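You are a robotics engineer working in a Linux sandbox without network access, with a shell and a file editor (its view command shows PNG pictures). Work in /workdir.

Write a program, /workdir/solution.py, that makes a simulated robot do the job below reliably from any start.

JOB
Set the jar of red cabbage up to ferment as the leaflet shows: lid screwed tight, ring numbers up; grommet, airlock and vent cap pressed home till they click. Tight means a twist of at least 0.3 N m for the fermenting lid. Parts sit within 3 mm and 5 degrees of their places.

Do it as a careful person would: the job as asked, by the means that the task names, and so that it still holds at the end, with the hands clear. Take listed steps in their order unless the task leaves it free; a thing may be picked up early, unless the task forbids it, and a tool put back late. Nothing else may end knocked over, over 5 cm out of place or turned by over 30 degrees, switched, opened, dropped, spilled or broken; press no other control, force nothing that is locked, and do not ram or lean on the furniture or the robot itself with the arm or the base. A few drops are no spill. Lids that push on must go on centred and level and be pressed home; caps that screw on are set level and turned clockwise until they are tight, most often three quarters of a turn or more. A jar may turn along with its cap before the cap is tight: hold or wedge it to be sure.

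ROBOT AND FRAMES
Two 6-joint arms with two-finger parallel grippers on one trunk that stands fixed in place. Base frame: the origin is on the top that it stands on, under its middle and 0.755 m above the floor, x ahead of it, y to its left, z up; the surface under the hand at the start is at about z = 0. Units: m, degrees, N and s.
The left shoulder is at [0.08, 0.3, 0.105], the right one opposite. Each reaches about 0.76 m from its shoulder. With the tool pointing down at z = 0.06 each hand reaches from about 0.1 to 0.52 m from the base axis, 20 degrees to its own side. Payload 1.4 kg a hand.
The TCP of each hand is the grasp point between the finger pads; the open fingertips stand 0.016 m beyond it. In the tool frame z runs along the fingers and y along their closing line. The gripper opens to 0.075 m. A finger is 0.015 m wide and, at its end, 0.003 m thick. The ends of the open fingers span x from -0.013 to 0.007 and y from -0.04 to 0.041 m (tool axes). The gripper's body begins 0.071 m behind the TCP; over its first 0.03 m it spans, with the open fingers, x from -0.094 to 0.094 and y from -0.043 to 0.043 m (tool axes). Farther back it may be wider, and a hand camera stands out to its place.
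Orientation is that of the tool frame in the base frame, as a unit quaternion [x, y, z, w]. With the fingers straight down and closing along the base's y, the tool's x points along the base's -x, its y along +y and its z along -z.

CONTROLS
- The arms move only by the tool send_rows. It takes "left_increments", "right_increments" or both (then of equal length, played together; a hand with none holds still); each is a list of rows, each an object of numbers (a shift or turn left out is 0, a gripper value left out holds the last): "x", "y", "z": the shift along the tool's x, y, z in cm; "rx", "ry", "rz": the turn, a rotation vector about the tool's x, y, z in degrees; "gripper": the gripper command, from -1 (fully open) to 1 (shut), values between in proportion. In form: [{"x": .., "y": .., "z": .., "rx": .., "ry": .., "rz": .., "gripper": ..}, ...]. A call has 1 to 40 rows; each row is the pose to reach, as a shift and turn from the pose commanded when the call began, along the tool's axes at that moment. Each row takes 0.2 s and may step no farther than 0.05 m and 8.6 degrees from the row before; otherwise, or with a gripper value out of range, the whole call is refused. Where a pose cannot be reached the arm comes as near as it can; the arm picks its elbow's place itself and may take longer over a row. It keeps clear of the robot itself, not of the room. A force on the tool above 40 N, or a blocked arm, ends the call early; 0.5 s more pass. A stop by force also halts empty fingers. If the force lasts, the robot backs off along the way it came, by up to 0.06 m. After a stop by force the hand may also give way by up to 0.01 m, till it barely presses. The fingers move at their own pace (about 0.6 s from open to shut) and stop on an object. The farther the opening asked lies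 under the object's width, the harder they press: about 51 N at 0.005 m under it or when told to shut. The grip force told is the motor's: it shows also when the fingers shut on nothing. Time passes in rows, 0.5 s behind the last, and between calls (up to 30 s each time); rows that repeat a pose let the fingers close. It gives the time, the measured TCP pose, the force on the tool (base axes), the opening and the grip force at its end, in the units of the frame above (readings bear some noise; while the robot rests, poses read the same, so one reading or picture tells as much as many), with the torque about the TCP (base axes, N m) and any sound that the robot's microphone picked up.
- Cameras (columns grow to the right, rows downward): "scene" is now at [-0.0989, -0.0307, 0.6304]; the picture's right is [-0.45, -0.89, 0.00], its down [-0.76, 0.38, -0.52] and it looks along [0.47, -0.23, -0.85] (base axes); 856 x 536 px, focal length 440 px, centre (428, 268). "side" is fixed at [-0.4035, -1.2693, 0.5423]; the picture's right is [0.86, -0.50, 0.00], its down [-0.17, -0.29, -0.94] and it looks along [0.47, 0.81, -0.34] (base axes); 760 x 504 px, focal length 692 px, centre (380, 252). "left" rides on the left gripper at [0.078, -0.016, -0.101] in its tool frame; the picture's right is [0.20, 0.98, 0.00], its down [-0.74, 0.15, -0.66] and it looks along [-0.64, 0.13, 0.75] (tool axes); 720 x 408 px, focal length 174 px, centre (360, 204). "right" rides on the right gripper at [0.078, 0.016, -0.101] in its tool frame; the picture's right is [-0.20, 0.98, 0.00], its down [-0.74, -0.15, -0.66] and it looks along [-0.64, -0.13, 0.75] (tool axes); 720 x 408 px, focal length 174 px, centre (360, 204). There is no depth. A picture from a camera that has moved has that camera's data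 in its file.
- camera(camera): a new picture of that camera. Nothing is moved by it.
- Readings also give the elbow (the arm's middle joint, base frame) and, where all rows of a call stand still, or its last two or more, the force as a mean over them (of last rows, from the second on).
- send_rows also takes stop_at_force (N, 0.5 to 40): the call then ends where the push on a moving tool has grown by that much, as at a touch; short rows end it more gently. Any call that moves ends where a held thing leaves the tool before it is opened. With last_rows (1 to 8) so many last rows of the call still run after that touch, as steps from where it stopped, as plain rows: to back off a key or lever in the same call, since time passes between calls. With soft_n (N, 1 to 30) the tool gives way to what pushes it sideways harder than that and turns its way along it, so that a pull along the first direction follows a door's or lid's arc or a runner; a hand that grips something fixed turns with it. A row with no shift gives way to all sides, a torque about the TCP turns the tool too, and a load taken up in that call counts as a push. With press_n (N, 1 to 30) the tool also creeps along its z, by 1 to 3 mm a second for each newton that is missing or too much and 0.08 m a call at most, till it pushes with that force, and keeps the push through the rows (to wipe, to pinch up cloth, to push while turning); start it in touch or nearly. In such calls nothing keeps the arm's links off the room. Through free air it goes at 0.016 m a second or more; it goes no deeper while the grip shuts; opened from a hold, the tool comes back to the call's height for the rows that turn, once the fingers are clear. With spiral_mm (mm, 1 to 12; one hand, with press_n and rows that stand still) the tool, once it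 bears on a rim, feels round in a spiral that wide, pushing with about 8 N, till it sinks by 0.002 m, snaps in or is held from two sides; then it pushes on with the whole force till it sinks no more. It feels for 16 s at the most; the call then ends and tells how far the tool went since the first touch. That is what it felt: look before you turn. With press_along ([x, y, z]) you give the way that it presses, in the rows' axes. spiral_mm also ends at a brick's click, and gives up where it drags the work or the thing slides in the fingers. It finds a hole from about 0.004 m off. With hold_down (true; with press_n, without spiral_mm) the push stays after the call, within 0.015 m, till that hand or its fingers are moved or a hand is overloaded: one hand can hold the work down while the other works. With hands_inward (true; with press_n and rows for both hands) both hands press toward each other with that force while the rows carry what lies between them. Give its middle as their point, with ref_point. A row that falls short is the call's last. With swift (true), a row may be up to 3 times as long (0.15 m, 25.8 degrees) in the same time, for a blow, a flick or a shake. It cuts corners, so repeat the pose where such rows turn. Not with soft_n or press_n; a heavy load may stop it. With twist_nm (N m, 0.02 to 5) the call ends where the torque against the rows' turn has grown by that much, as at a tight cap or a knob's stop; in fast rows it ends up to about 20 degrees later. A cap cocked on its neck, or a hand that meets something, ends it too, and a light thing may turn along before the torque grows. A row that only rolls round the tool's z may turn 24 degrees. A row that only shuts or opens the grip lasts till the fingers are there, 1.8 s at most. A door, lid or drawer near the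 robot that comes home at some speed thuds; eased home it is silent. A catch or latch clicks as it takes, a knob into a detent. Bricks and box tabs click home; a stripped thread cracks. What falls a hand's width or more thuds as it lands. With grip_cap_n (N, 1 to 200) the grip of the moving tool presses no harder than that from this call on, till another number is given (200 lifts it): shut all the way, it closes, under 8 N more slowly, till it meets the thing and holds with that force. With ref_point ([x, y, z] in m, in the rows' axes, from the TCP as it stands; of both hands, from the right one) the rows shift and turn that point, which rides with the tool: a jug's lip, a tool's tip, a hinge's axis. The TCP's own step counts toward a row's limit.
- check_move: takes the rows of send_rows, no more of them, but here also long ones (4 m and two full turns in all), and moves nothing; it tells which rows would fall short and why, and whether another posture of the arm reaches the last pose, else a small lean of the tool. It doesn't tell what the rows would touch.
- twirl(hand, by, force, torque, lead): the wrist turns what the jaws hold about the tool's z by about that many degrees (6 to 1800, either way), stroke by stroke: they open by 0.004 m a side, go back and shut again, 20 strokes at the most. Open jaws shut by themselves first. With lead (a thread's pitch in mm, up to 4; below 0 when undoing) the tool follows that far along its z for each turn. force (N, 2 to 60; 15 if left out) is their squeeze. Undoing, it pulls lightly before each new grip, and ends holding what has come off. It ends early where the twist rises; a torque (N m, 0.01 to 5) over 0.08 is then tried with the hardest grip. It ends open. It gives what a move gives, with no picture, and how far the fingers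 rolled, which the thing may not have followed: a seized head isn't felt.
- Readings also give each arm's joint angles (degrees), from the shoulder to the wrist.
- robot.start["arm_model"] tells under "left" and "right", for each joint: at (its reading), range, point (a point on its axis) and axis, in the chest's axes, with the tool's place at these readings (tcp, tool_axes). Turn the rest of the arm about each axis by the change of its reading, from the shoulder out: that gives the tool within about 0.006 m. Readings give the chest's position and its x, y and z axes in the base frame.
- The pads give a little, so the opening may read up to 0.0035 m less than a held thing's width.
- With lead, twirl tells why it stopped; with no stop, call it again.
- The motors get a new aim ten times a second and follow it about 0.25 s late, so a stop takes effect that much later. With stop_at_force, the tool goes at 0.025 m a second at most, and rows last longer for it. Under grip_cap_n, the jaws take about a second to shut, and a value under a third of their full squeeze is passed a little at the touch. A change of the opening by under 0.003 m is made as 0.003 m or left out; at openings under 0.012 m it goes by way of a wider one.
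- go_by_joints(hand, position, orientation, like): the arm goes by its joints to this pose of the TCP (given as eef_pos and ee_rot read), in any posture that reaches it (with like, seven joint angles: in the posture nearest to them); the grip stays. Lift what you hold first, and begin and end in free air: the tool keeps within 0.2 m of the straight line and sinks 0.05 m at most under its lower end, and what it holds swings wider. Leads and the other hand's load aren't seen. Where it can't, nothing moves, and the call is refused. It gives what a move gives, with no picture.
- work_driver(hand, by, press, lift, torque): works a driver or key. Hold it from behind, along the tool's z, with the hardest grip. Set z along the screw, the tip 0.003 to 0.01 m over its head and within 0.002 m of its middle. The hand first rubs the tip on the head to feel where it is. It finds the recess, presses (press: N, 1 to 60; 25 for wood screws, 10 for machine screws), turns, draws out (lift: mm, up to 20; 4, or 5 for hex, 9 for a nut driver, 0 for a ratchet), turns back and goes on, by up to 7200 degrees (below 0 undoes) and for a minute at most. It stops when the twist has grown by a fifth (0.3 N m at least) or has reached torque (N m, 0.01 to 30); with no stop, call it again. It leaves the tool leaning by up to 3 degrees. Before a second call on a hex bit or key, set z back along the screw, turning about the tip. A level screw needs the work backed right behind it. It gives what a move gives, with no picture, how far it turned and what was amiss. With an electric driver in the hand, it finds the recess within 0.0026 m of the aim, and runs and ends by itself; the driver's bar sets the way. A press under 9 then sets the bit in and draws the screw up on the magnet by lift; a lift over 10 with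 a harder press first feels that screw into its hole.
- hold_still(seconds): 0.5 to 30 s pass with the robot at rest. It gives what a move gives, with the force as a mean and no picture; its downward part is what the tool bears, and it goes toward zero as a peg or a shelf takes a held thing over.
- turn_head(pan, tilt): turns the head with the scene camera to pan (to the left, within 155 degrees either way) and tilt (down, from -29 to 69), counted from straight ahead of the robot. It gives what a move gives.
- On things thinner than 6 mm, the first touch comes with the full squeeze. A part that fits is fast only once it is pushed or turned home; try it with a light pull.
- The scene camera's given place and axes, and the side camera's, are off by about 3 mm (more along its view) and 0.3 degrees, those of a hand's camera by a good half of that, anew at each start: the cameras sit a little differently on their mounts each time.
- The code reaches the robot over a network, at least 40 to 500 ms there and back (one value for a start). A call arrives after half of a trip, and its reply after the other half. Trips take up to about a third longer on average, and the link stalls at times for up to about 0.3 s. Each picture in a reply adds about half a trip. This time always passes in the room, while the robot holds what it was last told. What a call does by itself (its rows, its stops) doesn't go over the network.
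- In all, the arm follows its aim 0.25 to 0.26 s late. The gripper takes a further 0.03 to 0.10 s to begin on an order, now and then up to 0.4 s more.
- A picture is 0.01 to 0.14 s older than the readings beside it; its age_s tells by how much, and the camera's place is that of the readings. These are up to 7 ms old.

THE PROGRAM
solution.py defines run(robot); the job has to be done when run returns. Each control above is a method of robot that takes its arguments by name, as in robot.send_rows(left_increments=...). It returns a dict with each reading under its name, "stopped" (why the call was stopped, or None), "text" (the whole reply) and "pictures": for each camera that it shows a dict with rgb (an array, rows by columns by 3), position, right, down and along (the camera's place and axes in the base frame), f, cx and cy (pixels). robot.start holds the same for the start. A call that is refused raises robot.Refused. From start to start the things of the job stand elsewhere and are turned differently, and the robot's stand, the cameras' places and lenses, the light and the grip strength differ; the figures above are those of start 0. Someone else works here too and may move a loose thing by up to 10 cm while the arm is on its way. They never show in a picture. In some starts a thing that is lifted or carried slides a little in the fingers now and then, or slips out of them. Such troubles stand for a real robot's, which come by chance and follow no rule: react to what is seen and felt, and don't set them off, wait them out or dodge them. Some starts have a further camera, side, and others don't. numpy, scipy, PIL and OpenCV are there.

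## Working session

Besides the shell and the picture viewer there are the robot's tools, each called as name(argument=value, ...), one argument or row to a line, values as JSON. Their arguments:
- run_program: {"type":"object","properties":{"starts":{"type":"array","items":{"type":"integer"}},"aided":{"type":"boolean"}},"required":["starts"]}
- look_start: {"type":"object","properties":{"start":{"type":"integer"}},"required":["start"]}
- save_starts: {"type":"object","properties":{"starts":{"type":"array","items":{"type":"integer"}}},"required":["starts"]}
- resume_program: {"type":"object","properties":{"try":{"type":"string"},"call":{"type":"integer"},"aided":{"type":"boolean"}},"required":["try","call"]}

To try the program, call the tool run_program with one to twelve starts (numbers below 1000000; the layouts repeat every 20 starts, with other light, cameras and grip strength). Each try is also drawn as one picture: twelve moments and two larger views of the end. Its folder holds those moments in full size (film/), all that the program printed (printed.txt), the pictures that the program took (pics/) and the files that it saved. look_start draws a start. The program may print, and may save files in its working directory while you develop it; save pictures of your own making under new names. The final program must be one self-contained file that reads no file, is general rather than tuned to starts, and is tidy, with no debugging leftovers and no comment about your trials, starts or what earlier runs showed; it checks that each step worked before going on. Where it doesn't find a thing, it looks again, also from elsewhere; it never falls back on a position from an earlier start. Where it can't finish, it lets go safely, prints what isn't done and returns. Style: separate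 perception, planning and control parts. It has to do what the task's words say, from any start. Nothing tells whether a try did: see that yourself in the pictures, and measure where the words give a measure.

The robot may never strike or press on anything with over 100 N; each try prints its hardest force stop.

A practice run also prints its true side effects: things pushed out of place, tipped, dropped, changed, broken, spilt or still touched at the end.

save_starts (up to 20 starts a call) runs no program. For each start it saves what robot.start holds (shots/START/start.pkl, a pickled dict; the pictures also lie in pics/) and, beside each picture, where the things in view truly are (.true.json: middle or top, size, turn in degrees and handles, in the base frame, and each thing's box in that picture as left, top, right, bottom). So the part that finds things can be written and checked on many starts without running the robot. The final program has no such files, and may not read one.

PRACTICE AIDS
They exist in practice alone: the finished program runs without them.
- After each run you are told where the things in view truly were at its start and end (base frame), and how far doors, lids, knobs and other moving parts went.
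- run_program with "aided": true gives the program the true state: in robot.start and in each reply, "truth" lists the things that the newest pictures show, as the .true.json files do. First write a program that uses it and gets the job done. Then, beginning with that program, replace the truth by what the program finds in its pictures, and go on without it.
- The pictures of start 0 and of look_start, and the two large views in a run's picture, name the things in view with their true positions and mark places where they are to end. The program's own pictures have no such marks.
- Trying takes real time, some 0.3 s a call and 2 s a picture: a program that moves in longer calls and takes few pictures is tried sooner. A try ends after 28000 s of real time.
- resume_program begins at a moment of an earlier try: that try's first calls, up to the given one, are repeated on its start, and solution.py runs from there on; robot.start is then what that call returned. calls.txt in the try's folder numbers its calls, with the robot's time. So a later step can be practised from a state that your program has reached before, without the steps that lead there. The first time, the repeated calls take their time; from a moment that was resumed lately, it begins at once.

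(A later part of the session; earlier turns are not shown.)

```bash
cd /workdir && cat src/p2_robot.py src/p3_views.py
```

```text
# ======================================================================================
# Models: the robot
# ======================================================================================

SIDES = ("left", "right")
JOINT_AXES = (Z, Y, Y, Y, Z, X)
STIFFNESS = np.array([80.0, 80.0, 80.0, 10.0, 10.0, 10.0])
FULL_OPENING = 75 * MM

# One finger in the tool frame, with its pad on y = 0 (mm).
FINGER = np.array([(7, 0, 16), (-3, 0, 16), (7, 3, 16), (-3, 3, 16), (9.5, 0, -2), (10, 0, -68), (9.5, 25, -66),
                   (9.5, 19, -47), (-13, 0, 5), (-64, 0, -68), (-55, 20, -68)]) * MM
FINGERTIP = FINGER[[0, 1, 4, 8]]
FINGERS = {sign: Block(FINGER * (1, sign, 1)) for sign in (-1, 1)}
HEEL = Block.box((-95, -50), (0, 25), (-72, -49))  # Only the finger on the tool's +y side has one.
HAND_BODY = [Block.box((-84, -2), (-54, 54), (-102, -64)), Block.drum(-44, 0, 33, (-200, -100))]
HAND_CAMERA = [Block.box((60, 96), (-34, 34), (-122, -88)), Block.box((-20, 70), (-22, 22), (-150, -112))]
ARM_LINKS = {0: Block.drum(0, 0, 55, (-105, 40)),
             1: Block.box((-30, 295), (-42, 42), (-36, 36)),
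             2: Block.box((-30, 285), (-40, 40), (-30, 75)),
             3: Block.box((-30, 105), (-40, 40), (-55, 55))}
PEDESTAL = Block.box((-47, 47), (-102, 102), (-105, -47))  # Under the foot of an arm.
HEAD_POST = Block.drum(-20, 0, 70, (0, 700))

FINGER_BACK = np.array([(-4.1, -1.9, 8), (-51.2, 1.1, -45)]) * MM
FINGER_FRONT = np.array([(7, 1.5, 14), (9.6, 2.8, -2), (10.1, 5, -17), (9.6, 11.8, -32), (9.2, 18.1, -46)]) * MM


def finger_edges(eye):
    """The outlines of the open fingers, in the tool frame, as the hand's camera sees them."""
    lines = []
    for sign in (-1, 1):
        for corners, out in ((FINGER_BACK, -1), (FINGER_FRONT, 1)):
            corners = (corners + (0, FULL_OPENING / 2, 0)) * (1, sign, 1)
            lines += [(a, b, (0, out * sign, 0)) for a, b in zip(corners, corners[1:])]
    return lines


class Arm:
    """Kinematics of one arm as its motors tell them, in the robot's base frame.

    The joints are a turn about the vertical, three about parallel level axes, a sideways swing
    and a roll. Their angles count from the arm stretched out along x.
    """

    def __init__(self, model, chest):
        live = [i for i, axis in enumerate(model["axis"]) if any(axis)]
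        point = np.array(model["point"])[live] + chest
        axis = unit(np.array(model["axis"])[live])
        at = np.array(model["at"])[live] * DEG
        wrist = point[4] + axis[4] * dot(point[5] - point[4], axis[4])
        self.start_pose = pose(np.array(model["tcp"]) + chest,
                               Rotation.from_matrix(np.transpose(model["tool_axes"])).as_matrix())
        self.foot = np.r_[point[0, :2], point[1, 2]]
        heading = np.arctan2(-axis[1, 0], axis[1, 1])
        spans = np.diff([self.foot, point[1], point[2], point[3], wrist], axis=0) @ turn(Z, heading)[:3, :3]
        pitch = np.arctan2(-spans[1:, 2], spans[1:, 0])
        self.links = np.r_[0, np.hypot(spans[:, 0], spans[:, 2]), 0]
        self.tool = np.eye(4)
        swing = np.arcsin(dot(self.start_pose[:3, 2], axis[1]))
        q = np.r_[heading, pitch[0], np.diff(pitch), swing, 0]
        sign = np.sign([dot(frame[:3, k], a) for frame, k, a in zip(self.chain(q), JOINT_AXES, axis)])
        q[5] = sign[5] * at[5]
        self.tool = inverse(self.chain(q)[-1]) @ self.start_pose
        ends = (np.array(model["range"])[live] * DEG - at[:, None]) * sign[:, None] + q[:, None]
        self.low, self.high = ends.min(1), ends.max(1)
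        self.low[2] = max(self.low[2], 12 * DEG)

    def chain(self, q):
        """The frames of the six links and of the tool."""
        frames = [pose(self.foot)]
        for i, axis in enumerate(JOINT_AXES):
            joint = turn(axis, q[..., i])
            joint[..., 0, 3] = self.links[i]
            frames.append(frames[-1] @ joint)
        return frames[1:] + [frames[-1] @ self.tool]

    def forward(self, q):
        return self.chain(q)[-1]

    def joints_for(self, T):
        """Joint angles (elbow up) for tool pose(s); NaN where the arm is too short."""
        wrist = T @ inverse(self.tool)
        offset = wrist[..., :3, 3] - self.foot
        heading = np.arctan2(offset[..., 1], offset[..., 0])
        axes = turn(Z, -heading) @ wrist
        swing = np.arcsin(np.clip(axes[..., 1, 0], -1, 1))
        pitch = np.arctan2(-axes[..., 2, 0], axes[..., 0, 0])
        rest = turn(Z, -swing) @ turn(Y, -pitch) @ axes
        _, shoulder, upper, fore, last, _ = self.links
        out = norm(offset[..., :2]) - shoulder - last * np.cos(pitch)
        down = -offset[..., 2] - last * np.sin(pitch)
        bend = (out ** 2 + down ** 2 - upper ** 2 - fore ** 2) / (2 * upper * fore)
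        elbow = np.arccos(np.where(np.abs(bend) < 1, bend, np.nan))
        lift = np.arctan2(down, out) - np.arctan2(fore * np.sin(elbow), upper + fore * np.cos(elbow))
        return np.stack([heading, lift, elbow, pitch - lift - elbow, swing,
                         np.arctan2(rest[..., 2, 1], rest[..., 1, 1])], -1)

    def margin(self, q):
        """The angle left to the nearest joint limit."""
        return np.nan_to_num(np.minimum(q - self.low, self.high - q).min(-1), nan=-1.0)

    @staticmethod
    def jacobian(frames, point):
        """Shift of a point that rides with the tool, and the tool's turn, for each joint's turn."""
        axes = np.stack([f[..., :3, k] for f, k in zip(frames, JOINT_AXES)], -2)
        levers = point[..., None, :] - np.stack([f[..., :3, 3] for f in frames[:6]], -2)
        return np.swapaxes(np.concatenate([np.cross(axes, levers), axes], -1), -1, -2)


class CameraModel:
    """An uncertain state that turns a reading into a camera's true pose."""

    def __init__(self, state, spread):
        self.state, self.first_cov = state, np.diag(np.square(spread))
        self.cov = self.first_cov.copy()

    def predict(self, reading):
        """The camera's world pose and its covariance."""
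        T, by_state = self.camera(reading, self.state)
        return T, by_state @ self.cov @ by_state.T

    def learn(self, camera, measured, information, pull):
        """Takes in what a picture tells, as normal equations for a step from the measured pose.
        A surprise makes the model less sure of what it knew before."""
        for doubt in (0.001, 0.02, 0.2, 1.0):
            state, prior = self.state, np.linalg.inv(self.cov + doubt * self.first_cov)
            for _ in range(3):
                T, by_state = camera(state)
                total = prior + by_state.T @ information @ by_state
                state = state + np.linalg.solve(total, by_state.T @ (pull + information @ difference(measured, T))
                                                + prior @ (self.state - state))
            if (state - self.state) @ prior @ (state - self.state) < 12:
                break
        self.state, self.cov = state, np.linalg.inv(total)


class HeadModel(CameraModel):
    """Where the scene camera truly is, given where it is said to be."""

    def __init__(self, base):
        super().__init__(np.zeros(6), np.repeat([4 * MM, 0.4 * DEG], 3))
        self.base = base

    def expect(self, told):
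        self.cov += 0.02 * self.first_cov
        return told

    def camera(self, told, state):
        """The camera's world pose and its derivative by the state."""
        T = self.base @ told
        return T @ nudged(np.eye(4), state), in_axes_of(T)


class ArmModel(CameraModel):
    """Where an arm truly is, given its readings. Every picture of its camera refines the state:
    offsets of the joints, their sag under gravity, their play, and the poses of foot and camera."""

    OFFSET, SAG, PLAY, FOOT, MOUNT = (slice(i, i + 6) for i in range(0, 30, 6))
    PLAY_SPREAD = np.array([0.15, 0.06, 0.06, 0.12, 0.12, 0.15]) * DEG

    def __init__(self, arm, base, told_camera):
        self.arm, self.base = arm, base
        self.mount = inverse(arm.start_pose) @ told_camera
        self.seen_at = arm.joints_for(arm.start_pose)
        state = np.zeros(30)
        state[self.OFFSET] = np.array([0, 0.25, 0.9, 0, 0, 0]) * DEG
        state[self.SAG] = np.array([0, 0.5, -1.2, 3.5, 4.5, 1.5]) * DEG
        state[self.FOOT] = (0, 0, 0, 0, -1 * DEG, 0)
        super().__init__(state, np.r_[np.array([0.7, 0.7, 0.7, 3, 1.5, 4]) * DEG,
                                      np.array([0.1, 1, 1, 1.5, 1.5, 1.5]) * DEG, self.PLAY_SPREAD,
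                                      np.array([6, 6, 3]) * MM, np.array([0.4, 0.5, 0.5]) * DEG,
                                      np.array([1.7, 1.7, 2.5]) * MM, [0.2 * DEG] * 3])

    def lever(self, q):
        frames = self.arm.chain(q)
        return -self.arm.jacobian(frames, frames[-1][..., :3, 3])[..., 2, :]

    def bend(self, q, state):
        return state[self.OFFSET] + state[self.PLAY] + state[self.SAG] * self.lever(q)

    def stand(self, state):
        foot = pose(self.arm.foot)
        return self.base @ nudged(foot, state[self.FOOT]) @ inverse(foot)

    def chain(self, q, state=None):
        """World frames of the links and the tool at these readings."""
        state = self.state if state is None else state
        stand = self.stand(state)
        return [stand @ frame for frame in self.arm.chain(q + self.bend(q, state))]

    def tool(self, q):
        return self.chain(q)[-1]

    def joints_for(self, T):
        """The readings at which the tool has the given world pose(s)."""
        true = self.arm.joints_for(inverse(self.stand(self.state)) @ T)
        return true - self.bend(true - self.bend(true, self.state), self.state)

    def torques(self, q, point, force):
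        """The joint torques that give a force at a point of the tool frame."""
        frames = self.chain(q)
        rates = self.arm.jacobian(frames, apply(frames[-1], [point])[..., 0, :])[..., :3, :]
        return (np.asarray(force)[..., None] * rates).sum(-2)

    def lens(self, state=None):
        """The camera's pose in the tool frame."""
        return self.mount @ nudged(np.eye(4), (self.state if state is None else state)[self.MOUNT])

    def mounting(self, state):
        """That pose and its derivative by the state."""
        T = self.lens(state)
        return T, np.hstack([np.zeros((6, 24)), in_axes_of(T)])

    def expect(self, q):
        """Gets ready for a new picture: the play of the joints that have moved is unknown again."""
        kept = np.ones(30)
        kept[self.PLAY] = np.exp(-np.abs(q - self.seen_at) / (np.array([1, 8, 8, 8, 8, 8]) * DEG) - 0.03)
        self.state *= kept
        self.cov *= np.outer(kept, kept)
        self.cov[self.PLAY, self.PLAY] += np.diag((1 - kept[self.PLAY] ** 2) * self.PLAY_SPREAD ** 2)
        self.seen_at = q
        return q

    def camera(self, q, state):
        """The camera's world pose and its derivative by the state."""
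        frames = self.chain(q, state)
        T = frames[-1] @ self.lens(state)
        by_joint = self.arm.jacobian(frames, T[:3, 3])
        by_foot = carried(T[:3, 3] - frames[0][:3, 3]) @ in_axes_of(self.base)
        return T, np.hstack([by_joint, by_joint * self.lever(q), by_joint, by_foot, in_axes_of(T)])

    def blocks(self, q, opening, with_camera=True):
        """The arm's bodies in the world."""
        frames = self.chain(q)
        hand = [block.moved(pose((0, sign * opening / 2, 0))) for sign, block in (*FINGERS.items(), (1, HEEL))]
        hand += HAND_BODY + (HAND_CAMERA if with_camera else [])
        return [b.moved(frames[-1]) for b in hand] + [b.moved(frames[i]) for i, b in ARM_LINKS.items()]


# ======================================================================================
# Perception: pictures and where they were taken from
# ======================================================================================

class View:
    """A picture, the world pose of its camera, and the bodies that hide things from it."""

    def __init__(self, name, picture):
        self.name = name
        self.image = picture["rgb"].astype(np.float32)
        self.size = np.array(self.image.shape[1::-1])
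        self.focal = picture["f"]
        self.centre = np.array([picture["cx"], picture["cy"]]) - 0.5
        axes = np.c_[picture["right"], picture["down"], picture["along"]]
        self.told = pose(picture["position"], Rotation.from_matrix(axes).as_matrix())
        self.T = self.told
        self.blocks = []
        self.maps = {}

    @property
    def eye(self):
        return self.T[:3, 3]

    def project(self, points, T=None):
        local = apply(inverse(self.T if T is None else T), points)
        return local[..., :2] / np.maximum(local[..., 2:], 1e-3) * self.focal + self.centre

    def depth(self, points):
        return (points - self.eye) @ self.T[:3, 2]

    def frames(self, points, border=4):
        """Which points lie in the picture."""
        at = self.project(points)
        return (self.depth(points) > 0.02) & ((at > border) & (at < self.size - 1 - border)).all(-1)

    def sees(self, points, more=()):
        """Which points lie in the picture with nothing known in front of them."""
        seen = self.frames(points)
        for block in (*self.blocks, *more):
            seen &= ~block.hides(self.eye, points)
        return seen

    @staticmethod
    def sample(image, at):
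        flat = at.reshape(-1, at.shape[-2], 2).astype(np.float32)
        values = cv2.remap(image, flat, None, cv2.INTER_LINEAR, borderMode=cv2.BORDER_REPLICATE)
        return values.reshape(at.shape[:-1] + image.shape[2:])

    def greenness(self):
        """Tells board and leaflet from the wooden table, whatever the light."""
        smooth = cv2.GaussianBlur(self.image, (0, 0), 1.0) + 4
        return np.log(smooth[..., 1] / smooth[..., 0])

    def across(self, points, runs, outs):
        """Where edges appear, and the direction in the picture that leads out across them."""
        at = self.project(points)
        normal = unit(self.project(points + 1e-4 * runs) - at)[:, ::-1] * (1, -1)
        return at, normal * np.sign(dot(self.project(points + 1e-4 * outs) - at, normal))[:, None]

    def profiles(self, image, at, normal, offsets):
        """The image along short lines across edges, each a mean of three side by side."""
        line = at[:, None] + offsets[:, None] * normal[:, None]
        run = (normal[:, ::-1] * (1, -1))[:, None]
        return sum(self.sample(image, line + k * run) for k in (-1, 0, 1)) / 3

    def slope(self, points, normal):
        """Pixels that a point moves along the normal for each metre that it moves in the world."""
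        local = apply(inverse(self.T), points)
        rate = np.c_[normal, -dot(normal, local[:, :2]) / local[:, 2]] * (self.focal / local[:, 2:])
        return rate @ self.T[:3, :3].T


def peak(score, offsets, reach):
    """The best offset of each row, between samples, favouring those near zero; and its score."""
    best = (score * np.exp(-0.5 * (offsets / reach) ** 2))[:, 1:-1].argmax(1) + 1
    before, at, after = (score[np.arange(len(score)), best + k] for k in (-1, 0, 1))
    shift = np.clip((before - after) / np.minimum(before - 2 * at + after, -1e-9) / 2, -1, 1)
    return offsets[best] + shift * (offsets[1] - offsets[0]), np.where(at >= np.maximum(before, after) * 0.9, at, 0)


def spread_along(lines, spacing):
    """Points along lines, with each one's run, outward direction and the number of its line."""
    parts = []
    for number, (a, b, out) in enumerate(lines):
        count = max(2, int(norm(b - a) / spacing))
        parts.append((a + (b - a) * np.linspace(0.04, 0.96, count)[:, None], np.tile(unit(b - a), (count, 1)),
                      np.tile(out, (count, 1)), np.full(count, number)))
    return [np.concatenate(column) for column in zip(*parts)]


def brightness_edges(view, points, runs, outs, reach):
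    """Finds where it gets darker across the given edges. Gives which were found, where, and their normals."""
    if "brightness" not in view.maps:
        view.maps["brightness"] = view.image @ np.array([0, 0.6, 0.4], np.float32)
    at, normal = view.across(points, runs, outs)
    offsets = np.arange(-reach - 1, reach + 1.1, 0.5)
    level = view.profiles(view.maps["brightness"], at, normal, offsets)
    offset, fall = peak(level[:, :-2] - level[:, 2:], offsets[1:-1], reach)
    return fall > np.maximum(3, 0.05 * level.mean(1)), at + offset[:, None] * normal, normal


def colour_edges(view, points, runs, outs, reach):
    """The same for the edges of something dull grey against any other colour."""
    at, normal = view.across(points, runs, outs)
    offsets = np.arange(-reach - 2, reach + 2.1, 0.5)
    rgb = view.profiles(view.image, at, normal, offsets)
    grey = np.exp(-np.square(np.ptp(rgb, axis=-1) / 25) - np.square(rgb.mean(-1) / 110))
    offset, change = peak(norm(rgb[:, 5:-3] - rgb[:, 3:-5]) * grey[:, :-8], offsets[4:-4], reach)
    return change > 2.5, at + offset[:, None] * normal, normal


def find_board(view):
    """The board's rough pose in the base frame, from a picture whose pose is taken as told."""
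    cell, count = 5 * MM, 300
    middle = np.array([0.3, 0.0, BOARD_TOP])
    x, y = grid(*[(np.arange(count) - count / 2) * cell] * 2)
    size = np.round(2 * BOARD_HALF[::-1] / cell).astype(int)
    green, best = view.greenness(), (0.0, None)
    green = np.clip(green - np.percentile(green, 96), -0.5, 0) + 0.25

    def summed(image, grow):
        return cv2.boxFilter(image, -1, tuple(int(s) for s in size + grow), normalize=False,
                             borderType=cv2.BORDER_CONSTANT)

    for yaw in np.arange(-90, 90, 3) * DEG:
        frame = pose(middle) @ turn(Z, yaw)
        points = apply(frame, np.c_[x, y, 0 * x]).reshape(count, count, 3)
        level = view.sample(green, view.project(points)) * view.frames(points)
        score = (summed(level, 0) - 0.8 * (summed(level, 12) - summed(level, 0))) / size.prod()
        index = np.unravel_index(score.argmax(), score.shape)
        if score[index] > best[0]:
            best = score[index], pose(points[index] * (1, 1, 0), frame[:3, :3])
    return best[1] if best[0] > 0.08 else None


def lock_on(view, cov, rng):
    """A pose near the view's own under which the board's outline roughly fits the picture."""
    points, runs, outs, _ = spread_along(board_edges(view.eye), 15 * MM)
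    seen = view.sees(points)
    if seen.sum() < 10:
        return view.T
    normal = view.across(points[seen], runs[seen], outs[seen])[1]
    green, mean, spread = view.greenness(), np.zeros(6), cov * 1.5
    for width in (16, 10, 6, 4, 3):
        steps = rng.multivariate_normal(mean, spread, 400)
        tried = pose(view.eye + steps[:, :3], Rotation.from_rotvec(steps[:, 3:]).as_matrix() @ view.T[:3, :3])
        at = view.project(points[seen], tried)
        framed = ((at > 0) & (at < view.size)).all(-1)
        smooth = cv2.GaussianBlur(green, (0, 0), width / 3)
        step = view.sample(smooth, at - width / 2 * normal) - view.sample(smooth, at + width / 2 * normal)
        score = np.where(framed, np.clip(step, -0.2, 0.5), 0.15).mean(1) - 0.002 * dot(steps, steps @ np.linalg.inv(cov))
        elite = steps[np.argsort(-score)[:30]]
        mean, spread = elite.mean(0), np.cov(elite.T) + 0.1 * spread
    return nudged(view.T, mean)


def fit_lines(view, lines_from, find_edges, spacing, guess, cov, reaches):
    """Moves the view to where known lines fall on edges of its picture. Gives the share of them
    that fit and the normal equations for a further step."""
    prior = np.linalg.inv(cov)
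    for reach in reaches:
        edges = spread_along(lines_from(view.eye), spacing)
        seen = view.sees(edges[0])
        if seen.sum() < 15:
            return 0.0, None, None
        points, runs, outs, line = (column[seen] for column in edges)
        found, target, normal = find_edges(view, points, runs, outs, reach)
        variance = 0.6 ** 2 + 0.25 ** 2 * np.bincount(line)[line]
        for again in (True, True, True, False):
            misses = dot(target - view.project(points), normal)
            slope = view.slope(points, normal)
            rows = -np.c_[slope, np.cross(points - view.eye, slope)]
            weight = found * robust_weight(misses, 0.45 * reach) / variance
            information, pull = rows.T @ (rows * weight[:, None]), rows.T @ (weight * misses)
            if again:
                view.T = nudged(view.T, np.linalg.solve(information + prior, pull + prior @ difference(guess, view.T)))
    return np.mean(found & (np.abs(misses) < 0.7)), information, pull


def localise(view, model, reading, rng):
    """Sets the view's pose from the fixed edges in it and teaches the camera's model what they show."""
    guess, cov = model.predict(reading)
    doubt = np.sqrt(np.diag(cov))
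    view.T, cov = guess, cov + spread_of(2 * MM, 0.3 * DEG)
    if (doubt[3:].max() + doubt[:3].max() / 0.3) * view.focal > 4:
        view.T = lock_on(view, cov, rng)
    view.fit, information, pull = fit_lines(view, board_edges, brightness_edges, 8 * MM, guess, cov, (6, 4, 3, 2))
    if view.fit > 0.5:
        model.learn(lambda state: model.camera(reading, state), view.T, information, pull)
    view.T, view.cov = model.predict(reading)
    view.cov = 2 * view.cov + spread_of(0.4 * MM, 0.08 * DEG)


def check_mount(view, model):
    """Teaches an arm's model how its camera is mounted, from the open fingers in the picture."""
    view, guess = copy.copy(view), model.lens()
    view.T, view.blocks = guess, []
    cov = model.first_cov[model.MOUNT, model.MOUNT] * 1.5
    share, information, pull = fit_lines(view, finger_edges, colour_edges, 1.5 * MM, guess, cov, (10, 7, 5, 3, 2))
    if share > 0.7:
        model.learn(model.mounting, view.T, information / 3, pull / 3)


def board_gain(view):
    """Gains for red, green and blue that give the board its own colour, if enough of it is seen."""
    x, y = grid(np.linspace(-1, 1, 12) * (BOARD_HALF[X] - 0.01), np.linspace(-1, 1, 30) * (BOARD_HALF[Y] - 0.01))
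    points = np.c_[x, y, np.full(len(x), BOARD_TOP)]
    points = points[view.sees(points)]
    if len(points) < 30:
        return None
    colours = view.sample(view.image, view.project(points)) + 1
    level = colours.mean(1, keepdims=True)
    colour = np.median(colours / level, 0) * np.percentile(level, 65)
    return (BOARD_COLOUR / colour).astype(np.float32)


class Sight:
    """Turns pictures into views with known poses and even colours."""

    def __init__(self, arms, start_pictures):
        self.arms = arms
        self.lenses = {side: View(side, start_pictures[side]) for side in SIDES}
        self.base, self.models = None, {}
        self.gains = {name: [] for name in (*SIDES, "scene")}
        self.rng = np.random.default_rng(0)

    def anchor(self, picture):
        """Fixes the world frame to the board in a scene picture. Tells whether that worked."""
        view = View("scene", picture)
        board = find_board(view)
        if board is None:
            return False
        model = HeadModel(inverse(board))
        model.cov *= 9
        view.T, view.blocks = model.predict(view.told)[0], [HOLDER, CABBAGE, GLASS]
        localise(view, model, view.told, self.rng)
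        if view.fit < 0.5:
            return False
        board = view.told @ inverse(view.T)
        base = inverse(pose(board[:3, 3] * (1, 1, 0)) @ turn(Z, np.arctan2(board[1, 0], board[0, 0])))
        self.base = base
        self.models = {side: ArmModel(self.arms[side], base, self.lenses[side].told) for side in SIDES}
        self.models["scene"] = HeadModel(base)
        return True

    def view(self, name, picture, joints, openings, things=()):
        view, model = View(name, picture), self.models[name]
        reading = model.expect(view.told if name == "scene" else joints[name])

        def opaque():
            arms = [self.models[side].blocks(joints[side], openings[side], side != name) for side in SIDES]
            return [HOLDER, CABBAGE, *arms[0], *arms[1]]

        if name != "scene" and openings[name] > FULL_OPENING - 1 * MM:
            check_mount(view, model)
        view.blocks = [*opaque(), GLASS, *things]
        localise(view, model, reading, self.rng)
        gain = board_gain(view) if view.fit > 0.5 else None
        if gain is not None:
            self.gains[name].append(gain)
        if self.gains[name]:
            view.image = view.image * np.median(self.gains[name], 0)
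        view.blocks = opaque()
        return view
```

```bash
cd /workdir && cat src/p4_parts.py
```

```text
# ======================================================================================
# Perception: finding and measuring the parts
# ======================================================================================

SWELL = 0.5  # Pixels by which blur and shading may make a whole outline look wider or narrower.
ALOFT = 70 * MM  # A part whose middle is higher than this lies in or on the jar.


def likeness(part, rgb):
    """How much (0 to 1) colours look like the part rather than like its surroundings."""
    colours = Colour.of(rgb)
    other = np.minimum(np.minimum(*[ground.misfit(colours) for ground in GROUNDS]) + 1, 14)
    return 1 / (1 + np.exp(np.minimum((part.colour.misfit(colours) - other) / 2, 30)))


class Edges:
    """The edges of a part that should show in a view, and where in the picture they are found."""

    def __init__(self, part, T, view, others, reach):
        self.view = view
        edges = part.shape.outline(T, view.eye)
        seen = view.sees(edges[0], others)
        points, runs, outs, self.outer = (column[seen] for column in edges)
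        self.shown = seen[edges[3]].mean()
        if not self.shown:
            return
        self.local = apply(inverse(T), points)
        at, self.normal = view.across(points, runs, outs)
        self.pixel = view.depth(T[:3, 3]) / view.focal
        self.reach = max(2.0, reach / self.pixel)
        step = max(0.5, self.reach / 30)
        band = int(np.clip(2 * MM / self.pixel, 2.5, 6) / step + 1.5)
        offsets = np.arange(-np.ceil(self.reach / step) - band - 1, np.ceil(self.reach / step) + band + 1.5) * step
        rgb = view.profiles(view.image, at, self.normal, offsets)
        like = np.cumsum(likeness(part, rgb), 1)
        inside = (like[:, band - 1:-band - 1] - like[:, :-2 * band]) / (band - 1)
        outside = (like[:, 2 * band:] - like[:, band + 1:1 - band]) / (band - 1)
        change = norm(rgb[:, 2:] - rgb[:, :-2])[:, band - 1:1 - band]
        fitting = np.where(self.outer[:, None], (0.4 + 0.6 * inside) * (1 - 0.4 * outside),
                           0.25 + 0.5 * np.maximum(inside, outside))
        self.offsets = offsets[band:-band]
        self.score = np.sqrt(change / (change + 40)) * fitting
        offset, strength = peak(np.sqrt(change) * fitting, self.offsets, 0.8 * self.reach)
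        self.target = at + offset[:, None] * self.normal
        self.trust = np.clip(strength / 1.2 - 0.7, 0, 1)
        self.contrast = (inside - outside)[:, inside.shape[1] // 2]

    def rate(self, T, steps, blur):
        """How well the picture's edges would agree with the part after each of many steps from pose T."""
        shifts = steps @ self.equations(T)[1][:, :6].T
        step = self.offsets[1] - self.offsets[0]
        score = cv2.GaussianBlur(self.score.astype(np.float32), (0, 1), blur / self.pixel / step)
        index = np.clip((shifts - self.offsets[0]) / step + 0.5, 0, len(self.offsets) - 1).astype(int)
        return score[np.arange(len(score)), index].mean(1) * self.shown

    def equations(self, T):
        """Misses in pixels, and their change with the part's pose and with the camera's."""
        points = apply(T, self.local)
        slope = self.view.slope(points, self.normal)
        rows = np.c_[slope, np.cross(points - T[:3, 3], slope), -slope, np.cross(slope, points - self.view.eye)]
        return dot(self.target - self.view.project(points), self.normal), rows


class Sighting:
    """Where a part is taken to be, and how well pictures bear that out.

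    `match` is the share of its outline that has the part's colour on the inside only, `sharp` the
    share that lies on an edge of the picture, and `shown` how many whole outlines were in sight.
    `seen` is its pose with the error of one camera's pose left in, so that it cancels for that hand.
    For a part that is `held`, `cov` is the doubt of how it lies in that hand.
    """

    def __init__(self, part, T, cov, held=False):
        self.part, self.T, self.seen, self.cov, self.held = part, T, T, cov, held
        self.match = self.sharp = self.shown = self.surprise = 0.0
        self.views, self.ends_told = [], False

    @property
    def place(self):
        return self.T[:3, 3]

    @property
    def axis(self):
        return self.T[:3, 2]

    @property
    def solid(self):
        return Solid(self.part.shape, self.T)

    @property
    def aloft(self):
        return self.place[Z] > ALOFT

    @property
    def quality(self):
        return (0.4 * self.match + 0.6 * self.sharp) * min(1.0, 0.5 + self.shown / 2)

    def judge(self, found):
        self.edges = found  # DEV
        if found:
            weights = [edges.shown / edges.pixel for edges in found]
            fits = [edges.trust * (np.abs(edges.equations(self.T)[0]) < 0.9) for edges in found]
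            self.shown = sum(edges.shown for edges in found)
            self.match = np.average([edges.contrast[edges.outer].mean() for edges in found], weights=weights)
            self.sharp = np.average([fit.mean() for fit in fits], weights=weights)


def roughly(guess, views, others=()):
    """The pose, of those that the guess allows, at which most of the part's edges show in the views."""
    rng = np.random.default_rng(0)
    found = [Edges(guess.part, guess.T, view, others, 14 * MM) for view in views]
    found = [edges for edges in found if edges.shown > 0.08]
    mean, spread, prior = np.zeros(6), guess.cov, np.linalg.inv(guess.cov)
    for blur in (1.2, 0.8, 0.5) if found else ():
        steps = rng.multivariate_normal(mean, spread, 700)
        score = sum(edges.rate(guess.T, steps, blur * MM) for edges in found) / sum(edges.shown for edges in found)
        elite = steps[np.argsort(0.002 * dot(steps, steps @ prior) - score)[:15]]
        mean, spread = elite[:8].mean(0), np.cov(elite.T) + 0.1 * spread
    return Sighting(guess.part, nudged(guess.T, mean), guess.cov)


def fit_parts(guesses, views, others=(), reaches=(3, 2, 1.2, 1), starts=()):
    """Fits the poses of parts, and of the cameras too, to the parts' edges in the views. It begins at
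    the guesses and the views' poses, or at the starts. The first part may ride with the first camera."""
    sightings = [Sighting(guess.part, guess.T, guess.cov) for guess in guesses]
    cameras = [copy.copy(view) for view in views]
    unknowns, firsts = sightings + cameras, list(guesses) + list(views)
    for unknown, T in zip(unknowns, starts):
        unknown.T = T
    prior, links = block_diag(*[np.linalg.inv(first.cov) for first in firsts]), np.eye(6 * len(firsts))
    if guesses[0].held:
        links[:6, 6 * len(guesses):6 * len(guesses) + 6] = -carried(guesses[0].place - views[0].eye)

    def strays():
        aims = [first.T for first in firsts]
        if guesses[0].held:
            aims[0] = cameras[0].T @ inverse(views[0].T) @ aims[0]
        return np.concatenate([difference(aim, now.T) for aim, now in zip(aims, unknowns)])

    for reach in reaches:
        found = []
        for i, sighting in enumerate(sightings):
            rest = [other.solid for other in sightings if other is not sighting] + list(others)
            for j, camera in enumerate(cameras, len(sightings)):
                edges = Edges(sighting.part, sighting.T, camera, rest, reach * MM)
                if edges.shown > 0.08:
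                    found.append((sighting, edges, np.r_[6 * i:6 * i + 6, 6 * j:6 * j + 6]))
        for _ in range(3):
            information, pull = links.T @ prior @ links, links.T @ prior @ strays()
            for sighting, edges, index in found:
                misses, rows = edges.equations(sighting.T)
                weight = edges.trust * robust_weight(misses, 0.6 * edges.reach) / (0.4 * edges.reach) ** 2
                outer = weight * edges.outer
                weights = np.diag(weight) - np.outer(outer, outer) / (outer.sum() + SWELL ** -2)
                information[np.ix_(index, index)] += rows.T @ weights @ rows
                pull[index] += rows.T @ weights @ misses
            for unknown, step in zip(unknowns, np.linalg.solve(information, pull).reshape(-1, 6)):
                unknown.T = nudged(unknown.T, step)
    cov = np.linalg.inv(information)
    for i, sighting in enumerate(sightings):
        sighting.judge([edges for owner, edges, _ in found if owner is sighting])
        sighting.cov, sighting.surprise = cov[6 * i:6 * i + 6, 6 * i:6 * i + 6], strays() @ prior @ strays()
        sighting.seen, sighting.views = views[0].T @ inverse(cameras[0].T) @ sighting.T, cameras
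    return sightings


def aligned(view, marks, others):
    """The view, shifted across its line of sight to where the most edges of some landmarks show."""
    shifts = np.transpose(grid(*[np.arange(-7, 7.1, 0.5) * MM] * 2))
    steps = np.c_[shifts @ along_axis(view.eye, marks[-1].place - view.eye)[:3, :2].T, np.zeros((len(shifts), 3))]
    score, shown = 0, 1e-9
    for mark in marks:
        edges = Edges(mark.part, mark.T, view, [other.solid for other in marks if other is not mark] + others, 9 * MM)
        if edges.shown > 0.08:
            score, shown = score + edges.rate(mark.T, steps, 0.6 * MM), shown + edges.shown
    view = copy.copy(view)
    view.T = nudged(view.T, -steps[(score / shown - 0.002 * np.square(norm(shifts) / (2 * MM))).argmax()])
    return view


def gauge(guess, marks, views, others):
    """Fits a part together with landmarks on the jar, which set the frame. The cameras may be off by
    more than they think, and the part by more than its guess allows, so the fit is begun thrice."""
    def merit(sightings):
        weights = [mark.shown + 0.01 for mark in sightings[1:]]
        return (sightings[0].quality + np.average([mark.sharp for mark in sightings[1:]], weights=weights)
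                - 0.002 * sightings[0].surprise)

    views = [copy.copy(view) for view in views]
    for view in views:
        view.cov = view.cov + spread_of(1.5 * MM, 0.15 * DEG)
    shifted = [aligned(view, marks, [guess.solid] + others) for view in views]
    start = shifted[0].T @ inverse(views[0].T) @ guess.T if guess.held else guess.T
    wide = Sighting(guess.part, guess.T, 9 * guess.cov, guess.held)
    rough = roughly(Sighting(guess.part, start, wide.cov), shifted, [mark.solid for mark in marks] + others)
    rest = [known.T for known in marks + shifted]
    tries = [fit_parts([first] + marks, views, others, reaches, starts) for first, reaches, starts in (
        (guess, (4, 3, 2, 1.2, 1), ()), (guess, (3, 2, 1.2, 1), [start] + rest), (wide, (3, 2, 1.2, 1), [rough.T] + rest))]
    say("    merits", np.array([merit(sightings) for sightings in tries]))  # DEV
    return tries[np.argmax([merit(sightings) - handicap for sightings, handicap in zip(tries, (0, 0, 0.06))])]


def sunk_float(views):
    """The pose of the float, if it shows pale yellow through the airlock's wall near its place."""
    T = home(FLOAT)
    steps = np.transpose(grid(*[np.arange(-4, 4.1, 0.4) * MM] * 2, np.arange(-3, 3.1, 0.75) * MM))
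    falls = []
    for view in views:
        points, runs, outs, outer = FLOAT.shape.outline(T, view.eye)
        used = outer & view.sees(points) & (points[:, Z] > T[Z, 3] - 6 * MM)
        if used.any():
            smooth = cv2.GaussianBlur(view.image, (0, 0), 0.7) + 6
            yellow = np.log(smooth[..., :2].mean(-1) / smooth[..., 2])
            band = view.across(points[used], runs[used], outs[used])[1] * MM * view.focal / view.depth(T[:3, 3])
            at = view.project(points[used] + steps[:, None])
            falls.append(np.clip(view.sample(yellow, at - band) - view.sample(yellow, at + band), -0.1, 0.15))
    score = np.hstack(falls).mean(1) if falls else np.zeros(len(steps))
    say("    sunk float %.3f" % score.max(), steps[score.argmax()] / MM)  # DEV
    return pose(steps[score.argmax()]) @ T if score.max() > 0.035 else None


def toppled(shape, T, inset):
    """The pose near T in which a shape lies still on the board, on the table or across the board's edge.
    Where it is nearly in balance, its tilt is left as it is."""
    axis, centre = T[:3, Z], apply(T, [shape.centre_of_mass])[0]
    hinge = unit(np.cross(UP, axis))
    if abs(axis[Z]) > np.cos(35 * DEG):
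        hinge = np.eye(3)[1 - (np.abs(centre[:2]) - BOARD_HALF).argmax()]
    outward = np.cross(hinge, UP)
    tilt, changes = np.round(np.arctan2(axis @ outward, axis[Z]) / DEG) * DEG, np.arange(-12, 13) * DEG
    for _ in range(3):
        poses = pose(centre, np.c_[outward, hinge, UP]) @ turn(Y, tilt + changes) @ pose(-shape.centre_of_mass)
        points = apply(poses, shape.surface)
        lifts = (ground(points, inset) - points[..., Z]).max(1)
        best = (lifts + 0.13 * shape.radius * np.abs(changes)).argmin()
        tilt += changes[best]
        if abs(changes[best]) < changes[-1]:
            break
    return pose(UP * lifts[best]) @ poses[best]


def settled(part, T):
    """The same for a part whose place is known only so well that it may be just on the board's edge or just off it."""
    near_edge = abs((np.abs(T[:2, 3]) - BOARD_HALF).max()) < part.shape.reach + 4 * MM
    return min((toppled(part.shape, T, inset * MM) for inset in ((-2, 3) if near_edge else (0,))),
               key=lambda S: abs(S[Z, 3] - T[Z, 3]) + part.shape.radius * angle_between(S[:3, Z], T[:3, Z]))


def rested(part, T, slack=4 * MM):
    """A guess that a part lies still near a pose. On even ground, that fixes its height and tilt."""
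    T = settled(part, T)
    even = np.ptp(ground(apply(T, part.shape.corners * 1.1))) < 1 * MM
    height, tilt = (0.4 * MM, 0.6 * DEG) if even else (1.2 * MM, 2.5 * DEG)
    return Sighting(part, T, spread_of((slack, slack, height), (tilt, tilt, 8 * DEG)))


def bedded(part, T):
    """A guess that the plate, or the weight on it, lies level on the cabbage, under a pose."""
    return Sighting(part, pose(T[:3, 3] * (1, 1, 0)) @ home(part), spread_of(np.array([1.5, 1.5, 0.4]) * MM, 0.3 * DEG))


def ways_to_rest(part, spot):
    """Poses in which a part can rest near a spot, each with its handicap. On the jar it may lie anyhow."""
    if spot[Z] > ALOFT:
        return [(along_axis(spot, Shape.revolve((np.sin(tilt), np.cos(tilt)), heading)), 0.02 * tilt)
                for tilt in TURNS[:37:6] for heading in (circle(1, 0.5) if np.sin(tilt) > 0.1 else [0])]
    beyond = np.abs(spot[:2]) - BOARD_HALF
    shifts = (0, -12 * MM, 12 * MM) if -12 * MM < beyond.max() < part.shape.reach + 12 * MM else (0,)
    outward = np.eye(3)[beyond.argmax()] * np.sign(spot)
    found = []
    for tilt, handicap in part.rests.items():
        for heading in np.arange(16 if np.sin(tilt) > 0.1 else 1) * np.pi / 8:
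            axis, ways = Shape.revolve((np.sin(tilt), np.cos(tilt)), heading), []
            for shift in shifts:
                way = settled(part, along_axis(spot + shift * outward - axis * part.shape.centre_of_mass[Z], axis))
                if all(abs(way[Z, 3] - other[Z, 3]) > 3 * MM for other in ways):
                    ways.append(way)
            found += [(way, handicap) for way in ways]
    return found


def likeness_map(part, view):
    if part not in view.maps:
        view.maps[part] = likeness(part, cv2.GaussianBlur(view.image, (0, 0), 0.8)).astype(np.float16)
    return view.maps[part].astype(np.float32)


def covering(part, T, views, maps, others):
    """A pose shifted to where the part's outline best encloses its colour, and how well it does."""
    steps = np.arange(-18, 19, 3) * MM
    shifts = np.transpose(grid(*[steps[3:-3]] * 3) if T[Z, 3] > ALOFT else grid(steps, steps, [0]))
    score, shown = np.zeros(len(shifts)), 0.5
    for view, like in zip(views, maps):
        points, runs, outs, outer = part.shape.outline(T, view.eye)
        seen = outer & view.sees(points, others)
        if seen.any():
            band = view.across(points[seen], runs[seen], outs[seen])[1] * 2.5 * MM * view.focal / view.depth(T[:3, 3])
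            at = view.project(points[seen] + shifts[:, None])
            score += (view.sample(like, at - band) - view.sample(like, at + band)).sum(1) / outer.sum()
            shown += seen.sum() / outer.sum()
    return pose(shifts[score.argmax()]) @ T, score.max() / shown


def blobs(part, view):
    """Spots on the table where the view shows a patch of about the part's colour and size."""
    mask = (likeness_map(part, view) > 0.5).astype(np.uint8)
    mask = cv2.morphologyEx(cv2.morphologyEx(mask, cv2.MORPH_CLOSE, np.ones((3, 3))), cv2.MORPH_OPEN, np.ones((3, 3)))
    _, _, stats, centres = cv2.connectedComponentsWithStats(mask)
    rays = np.c_[(centres[1:] - view.centre) / view.focal, np.ones(len(centres) - 1)]
    depth = (BOARD_TOP + 6 * MM - view.eye[2]) / np.minimum(rays @ view.T[2, :3], -1e-3)
    spots = view.eye + depth[:, None] * rays @ view.T[:3, :3].T
    area = stats[1:, cv2.CC_STAT_AREA] * (depth / view.focal) ** 2 / norm(rays)
    share = area / (np.pi * part.shape.radius * max(part.shape.radius, part.shape.height / 2))
    fits = (share > 0.2) & (share < 2.5) & (np.abs(spots[:, :2]) < WORK_AREA).all(1) & view.sees(spots, SCREENS[1:])
    return spots[fits], np.exp(-np.log(share[fits]) ** 2)


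def sharpest(views, point, count, others=()):
    """The views that show a point best, each from another direction."""
    points = point + np.r_[np.eye(3), -np.eye(3)[:2]] * 12 * MM
    worth = np.array([view.sees(points, others).mean() ** 2 * view.focal / norm(point - view.eye) * (view.fit > 0.5)
                      for view in views]) * np.linspace(0.8, 1, len(views))
    rays = np.array([view.eye - point for view in views])
    chosen = []
    while len(chosen) < count and worth.any():
        chosen.append(worth.argmax())
        worth *= np.clip(angle_between(rays, rays[chosen[-1]]) / (30 * DEG) - 0.1, 0, 1)
    return [views[i] for i in chosen]


def fit_resting(start, views, others):
    """The best fit near a start of a part that lies still. It may lean on something else, though seldom."""
    part, lying = start.part, start
    leaning = fit_parts([Sighting(part, start.T, spread_of(5 * MM, 8 * DEG))], views, others)[0]
    if start.aloft:
        return leaning
    for reaches in ((3, 2), (2, 1.2, 1)):
        lying = fit_parts([rested(part, lying.T)], views, others, reaches)[0]
    return leaning if leaning.quality > lying.quality + 0.15 and len(views) > 1 else lying


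def right_way_round(part, T, view):
    """How strongly a view bears out (above zero) or belies which end of the float or ring is its top.
    The float's underside has a dark bore, and the ring's top has white numbers."""
    facing = unit(view.eye - T[:3, 3]) @ T[:3, Z]
    detail = abs(facing) * MM * view.focal / view.depth(T[:3, 3])
    radii, around = grid(np.array((2, 3.5, 5, 6, 8.5) if part is FLOAT else (19.5, 20.5, 21.5, 22.5, 23)) * MM, circle(1, 0.13))
    points = apply(T, Shape.revolve(np.c_[radii, np.full(len(radii), np.sign(facing) * part.shape.height / 2)], around))
    if detail < (0.3 if part is FLOAT else 0.6) or view.sees(points).mean() < 0.9:
        return 0.0
    red, green, blue = view.sample(view.image, view.project(points)).T + 1
    if part is FLOAT:
        bore = radii < 7 * MM
        top = np.percentile((red + green)[bore], 15) / np.median((red + green)[~bore]) - 0.67
    else:
        top = np.ptp(np.percentile(np.log((red + 5) / (blue + 5)), (30, 95))) - 0.22
    return np.sign(facing) * detail * np.clip(top, -0.2, 0.2)


def righted(sighting, known=None):
    """The sighting, turned end over end if its views, or else an earlier sighting, call for that."""
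    if sighting.part in (FLOAT, RING):
        vote = sum(right_way_round(sighting.part, sighting.T, view) for view in sighting.views)
        if known and known.ends_told:
            vote += 0.04 * sighting.axis @ known.axis
        if vote < -0.02:
            sighting.T, sighting.seen = sighting.T @ turn(X, np.pi), sighting.seen @ turn(X, np.pi)
        sighting.ends_told = abs(vote) > 0.02
    return sighting


def examine(part, views, spot, others):
    """The best fit of a part that rests near a spot, whichever way it lies."""
    maps = [cv2.GaussianBlur(likeness_map(part, view), (0, 0), max(0.5, 1.2 * MM * view.focal / view.depth(spot)))
            for view in views]
    ways = [(*covering(part, T, views, maps, others), handicap) for T, handicap in ways_to_rest(part, spot)]
    tried, fits = [], []
    for T, _, handicap in sorted(ways, key=lambda way: way[2] - way[1]):
        if len(tried) < 7 and sum(angle_between(T[:3, Z], axis) < 30 * DEG for axis in tried) < 3:
            tried.append(T[:3, Z])
            cov = spread_of(2.5 * MM, 10 * DEG) if spot[Z] > ALOFT else rested(part, T, 3 * MM).cov
            start = roughly(Sighting(part, T, cov), views, others)
            fits.append((fit_resting(start, views, others), handicap))
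    return righted(max(fits, key=lambda fit: fit[0].quality - fit[1])[0])


def search(part, views, others=(), ruled_out=()):
    """The best sighting of a part that rests anywhere on the table but at some spots, or None."""
    spots, worth = (np.concatenate(column) for column in zip(*[blobs(part, view) for view in views]))
    for body in others:
        worth = worth * (body.distance(spots) > 0)
    for spot in ruled_out:
        worth = worth * (norm(spots - spot) > 25 * MM)
    best = None
    for _ in range(5):
        near = norm(spots[:, None] - spots) < 15 * MM
        if not worth.any() or (best and best.quality > 0.7):
            break
        group = near[(near @ worth * (worth > 0)).argmax()]
        spot = np.average(spots[group], 0, worth[group])
        worth, chosen = worth * ~group, sharpest(views, spot, 4, others)
        sighting = chosen and examine(part, chosen, spot, others)
        if sighting and sighting.quality > (best.quality if best else 0.3):
            best = sighting
    return best


def search_jar(part, views, others):
    """The best sighting of a part that has fallen into its place or come to rest anyhow in or on the jar."""
    def merit(sighting):
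        gap = min(body.distance(apply(sighting.T, part.shape.surface)).min() for body in (JAR_WALL, *others))
        return sighting.quality - 0.05 * np.clip(abs(gap) / MM - 2, 0, 6)

    across, top = np.arange(-48, 49, 4) * MM, home(part)[Z, 3] + 55 * MM
    spots = np.transpose(grid(across, across, np.arange(95 * MM, top, 4 * MM)))
    spots = spots[(norm(spots[:, :2]) < 50 * MM) & np.all([body.distance(spots) > 0 for body in others], 0)]
    score = np.zeros(len(spots))
    for view in views:
        like, size = likeness_map(part, view), 0.4 * part.shape.reach * view.focal / view.depth(home(part)[:3, 3])
        patches = cv2.GaussianBlur(like, (0, 0), size) - cv2.GaussianBlur(like, (0, 0), 3 * size)
        score += view.sample(patches, view.project(spots)[:, None])[:, 0] * view.sees(spots)
    seated = Sighting(part, pose(2 * MM * UP) @ home(part), spread_of(np.array([2, 2, 4]) * MM, 3 * DEG))
    best = righted(fit_resting(roughly(seated, views, others), views, others))
    to_beat = merit(best) + 0.08 * (norm(best.place - seated.place) < 6 * MM)
    for _ in range(3):
        spot = spots[score.argmax()]
        score[norm(spots - spot) < 14 * MM] = -np.inf
        sighting = examine(part, views, spot, others)
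        if merit(sighting) > to_beat:
            best, to_beat = sighting, merit(sighting)
    return best if merit(best) > 0.4 else None


def look_over(known, view, earlier, others):
    """Fits a resting part anew in a fresh view together with earlier ones. Gives None if the fresh
    view shows that it is no longer there."""
    part, views = known.part, [view] + earlier
    guess = Sighting(part, known.T, spread_of(np.array([5, 5, 0.5]) * MM, np.array([1, 1, 6]) * DEG))
    alone = fit_parts([roughly(guess, [view], others)], [view], others)[0]
    joint = max((fit_resting(start, views, others) for start in (known, alone)), key=lambda fit: fit.quality)
    if joint.quality < 0.7:
        afresh = examine(part, views, known.place, others)
        joint = afresh if afresh.quality > joint.quality + 0.06 else joint
    fresh = fit_parts([Sighting(part, joint.T, spread_of(0.2 * MM, 0.2 * DEG))], joint.views[:1], others, (1,))[0]
    known.debug = "fresh %.2f alone %.2f sh %.1f surprise %.0f" % (fresh.quality, alone.quality, alone.shown, joint.surprise)  # DEV
    if alone.shown < 0.25 or (fresh.quality > max(0.25, alone.quality - 0.2) and joint.surprise < 40):
        return righted(joint, known)
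    return righted(alone, known) if alone.quality > 0.55 else None
```

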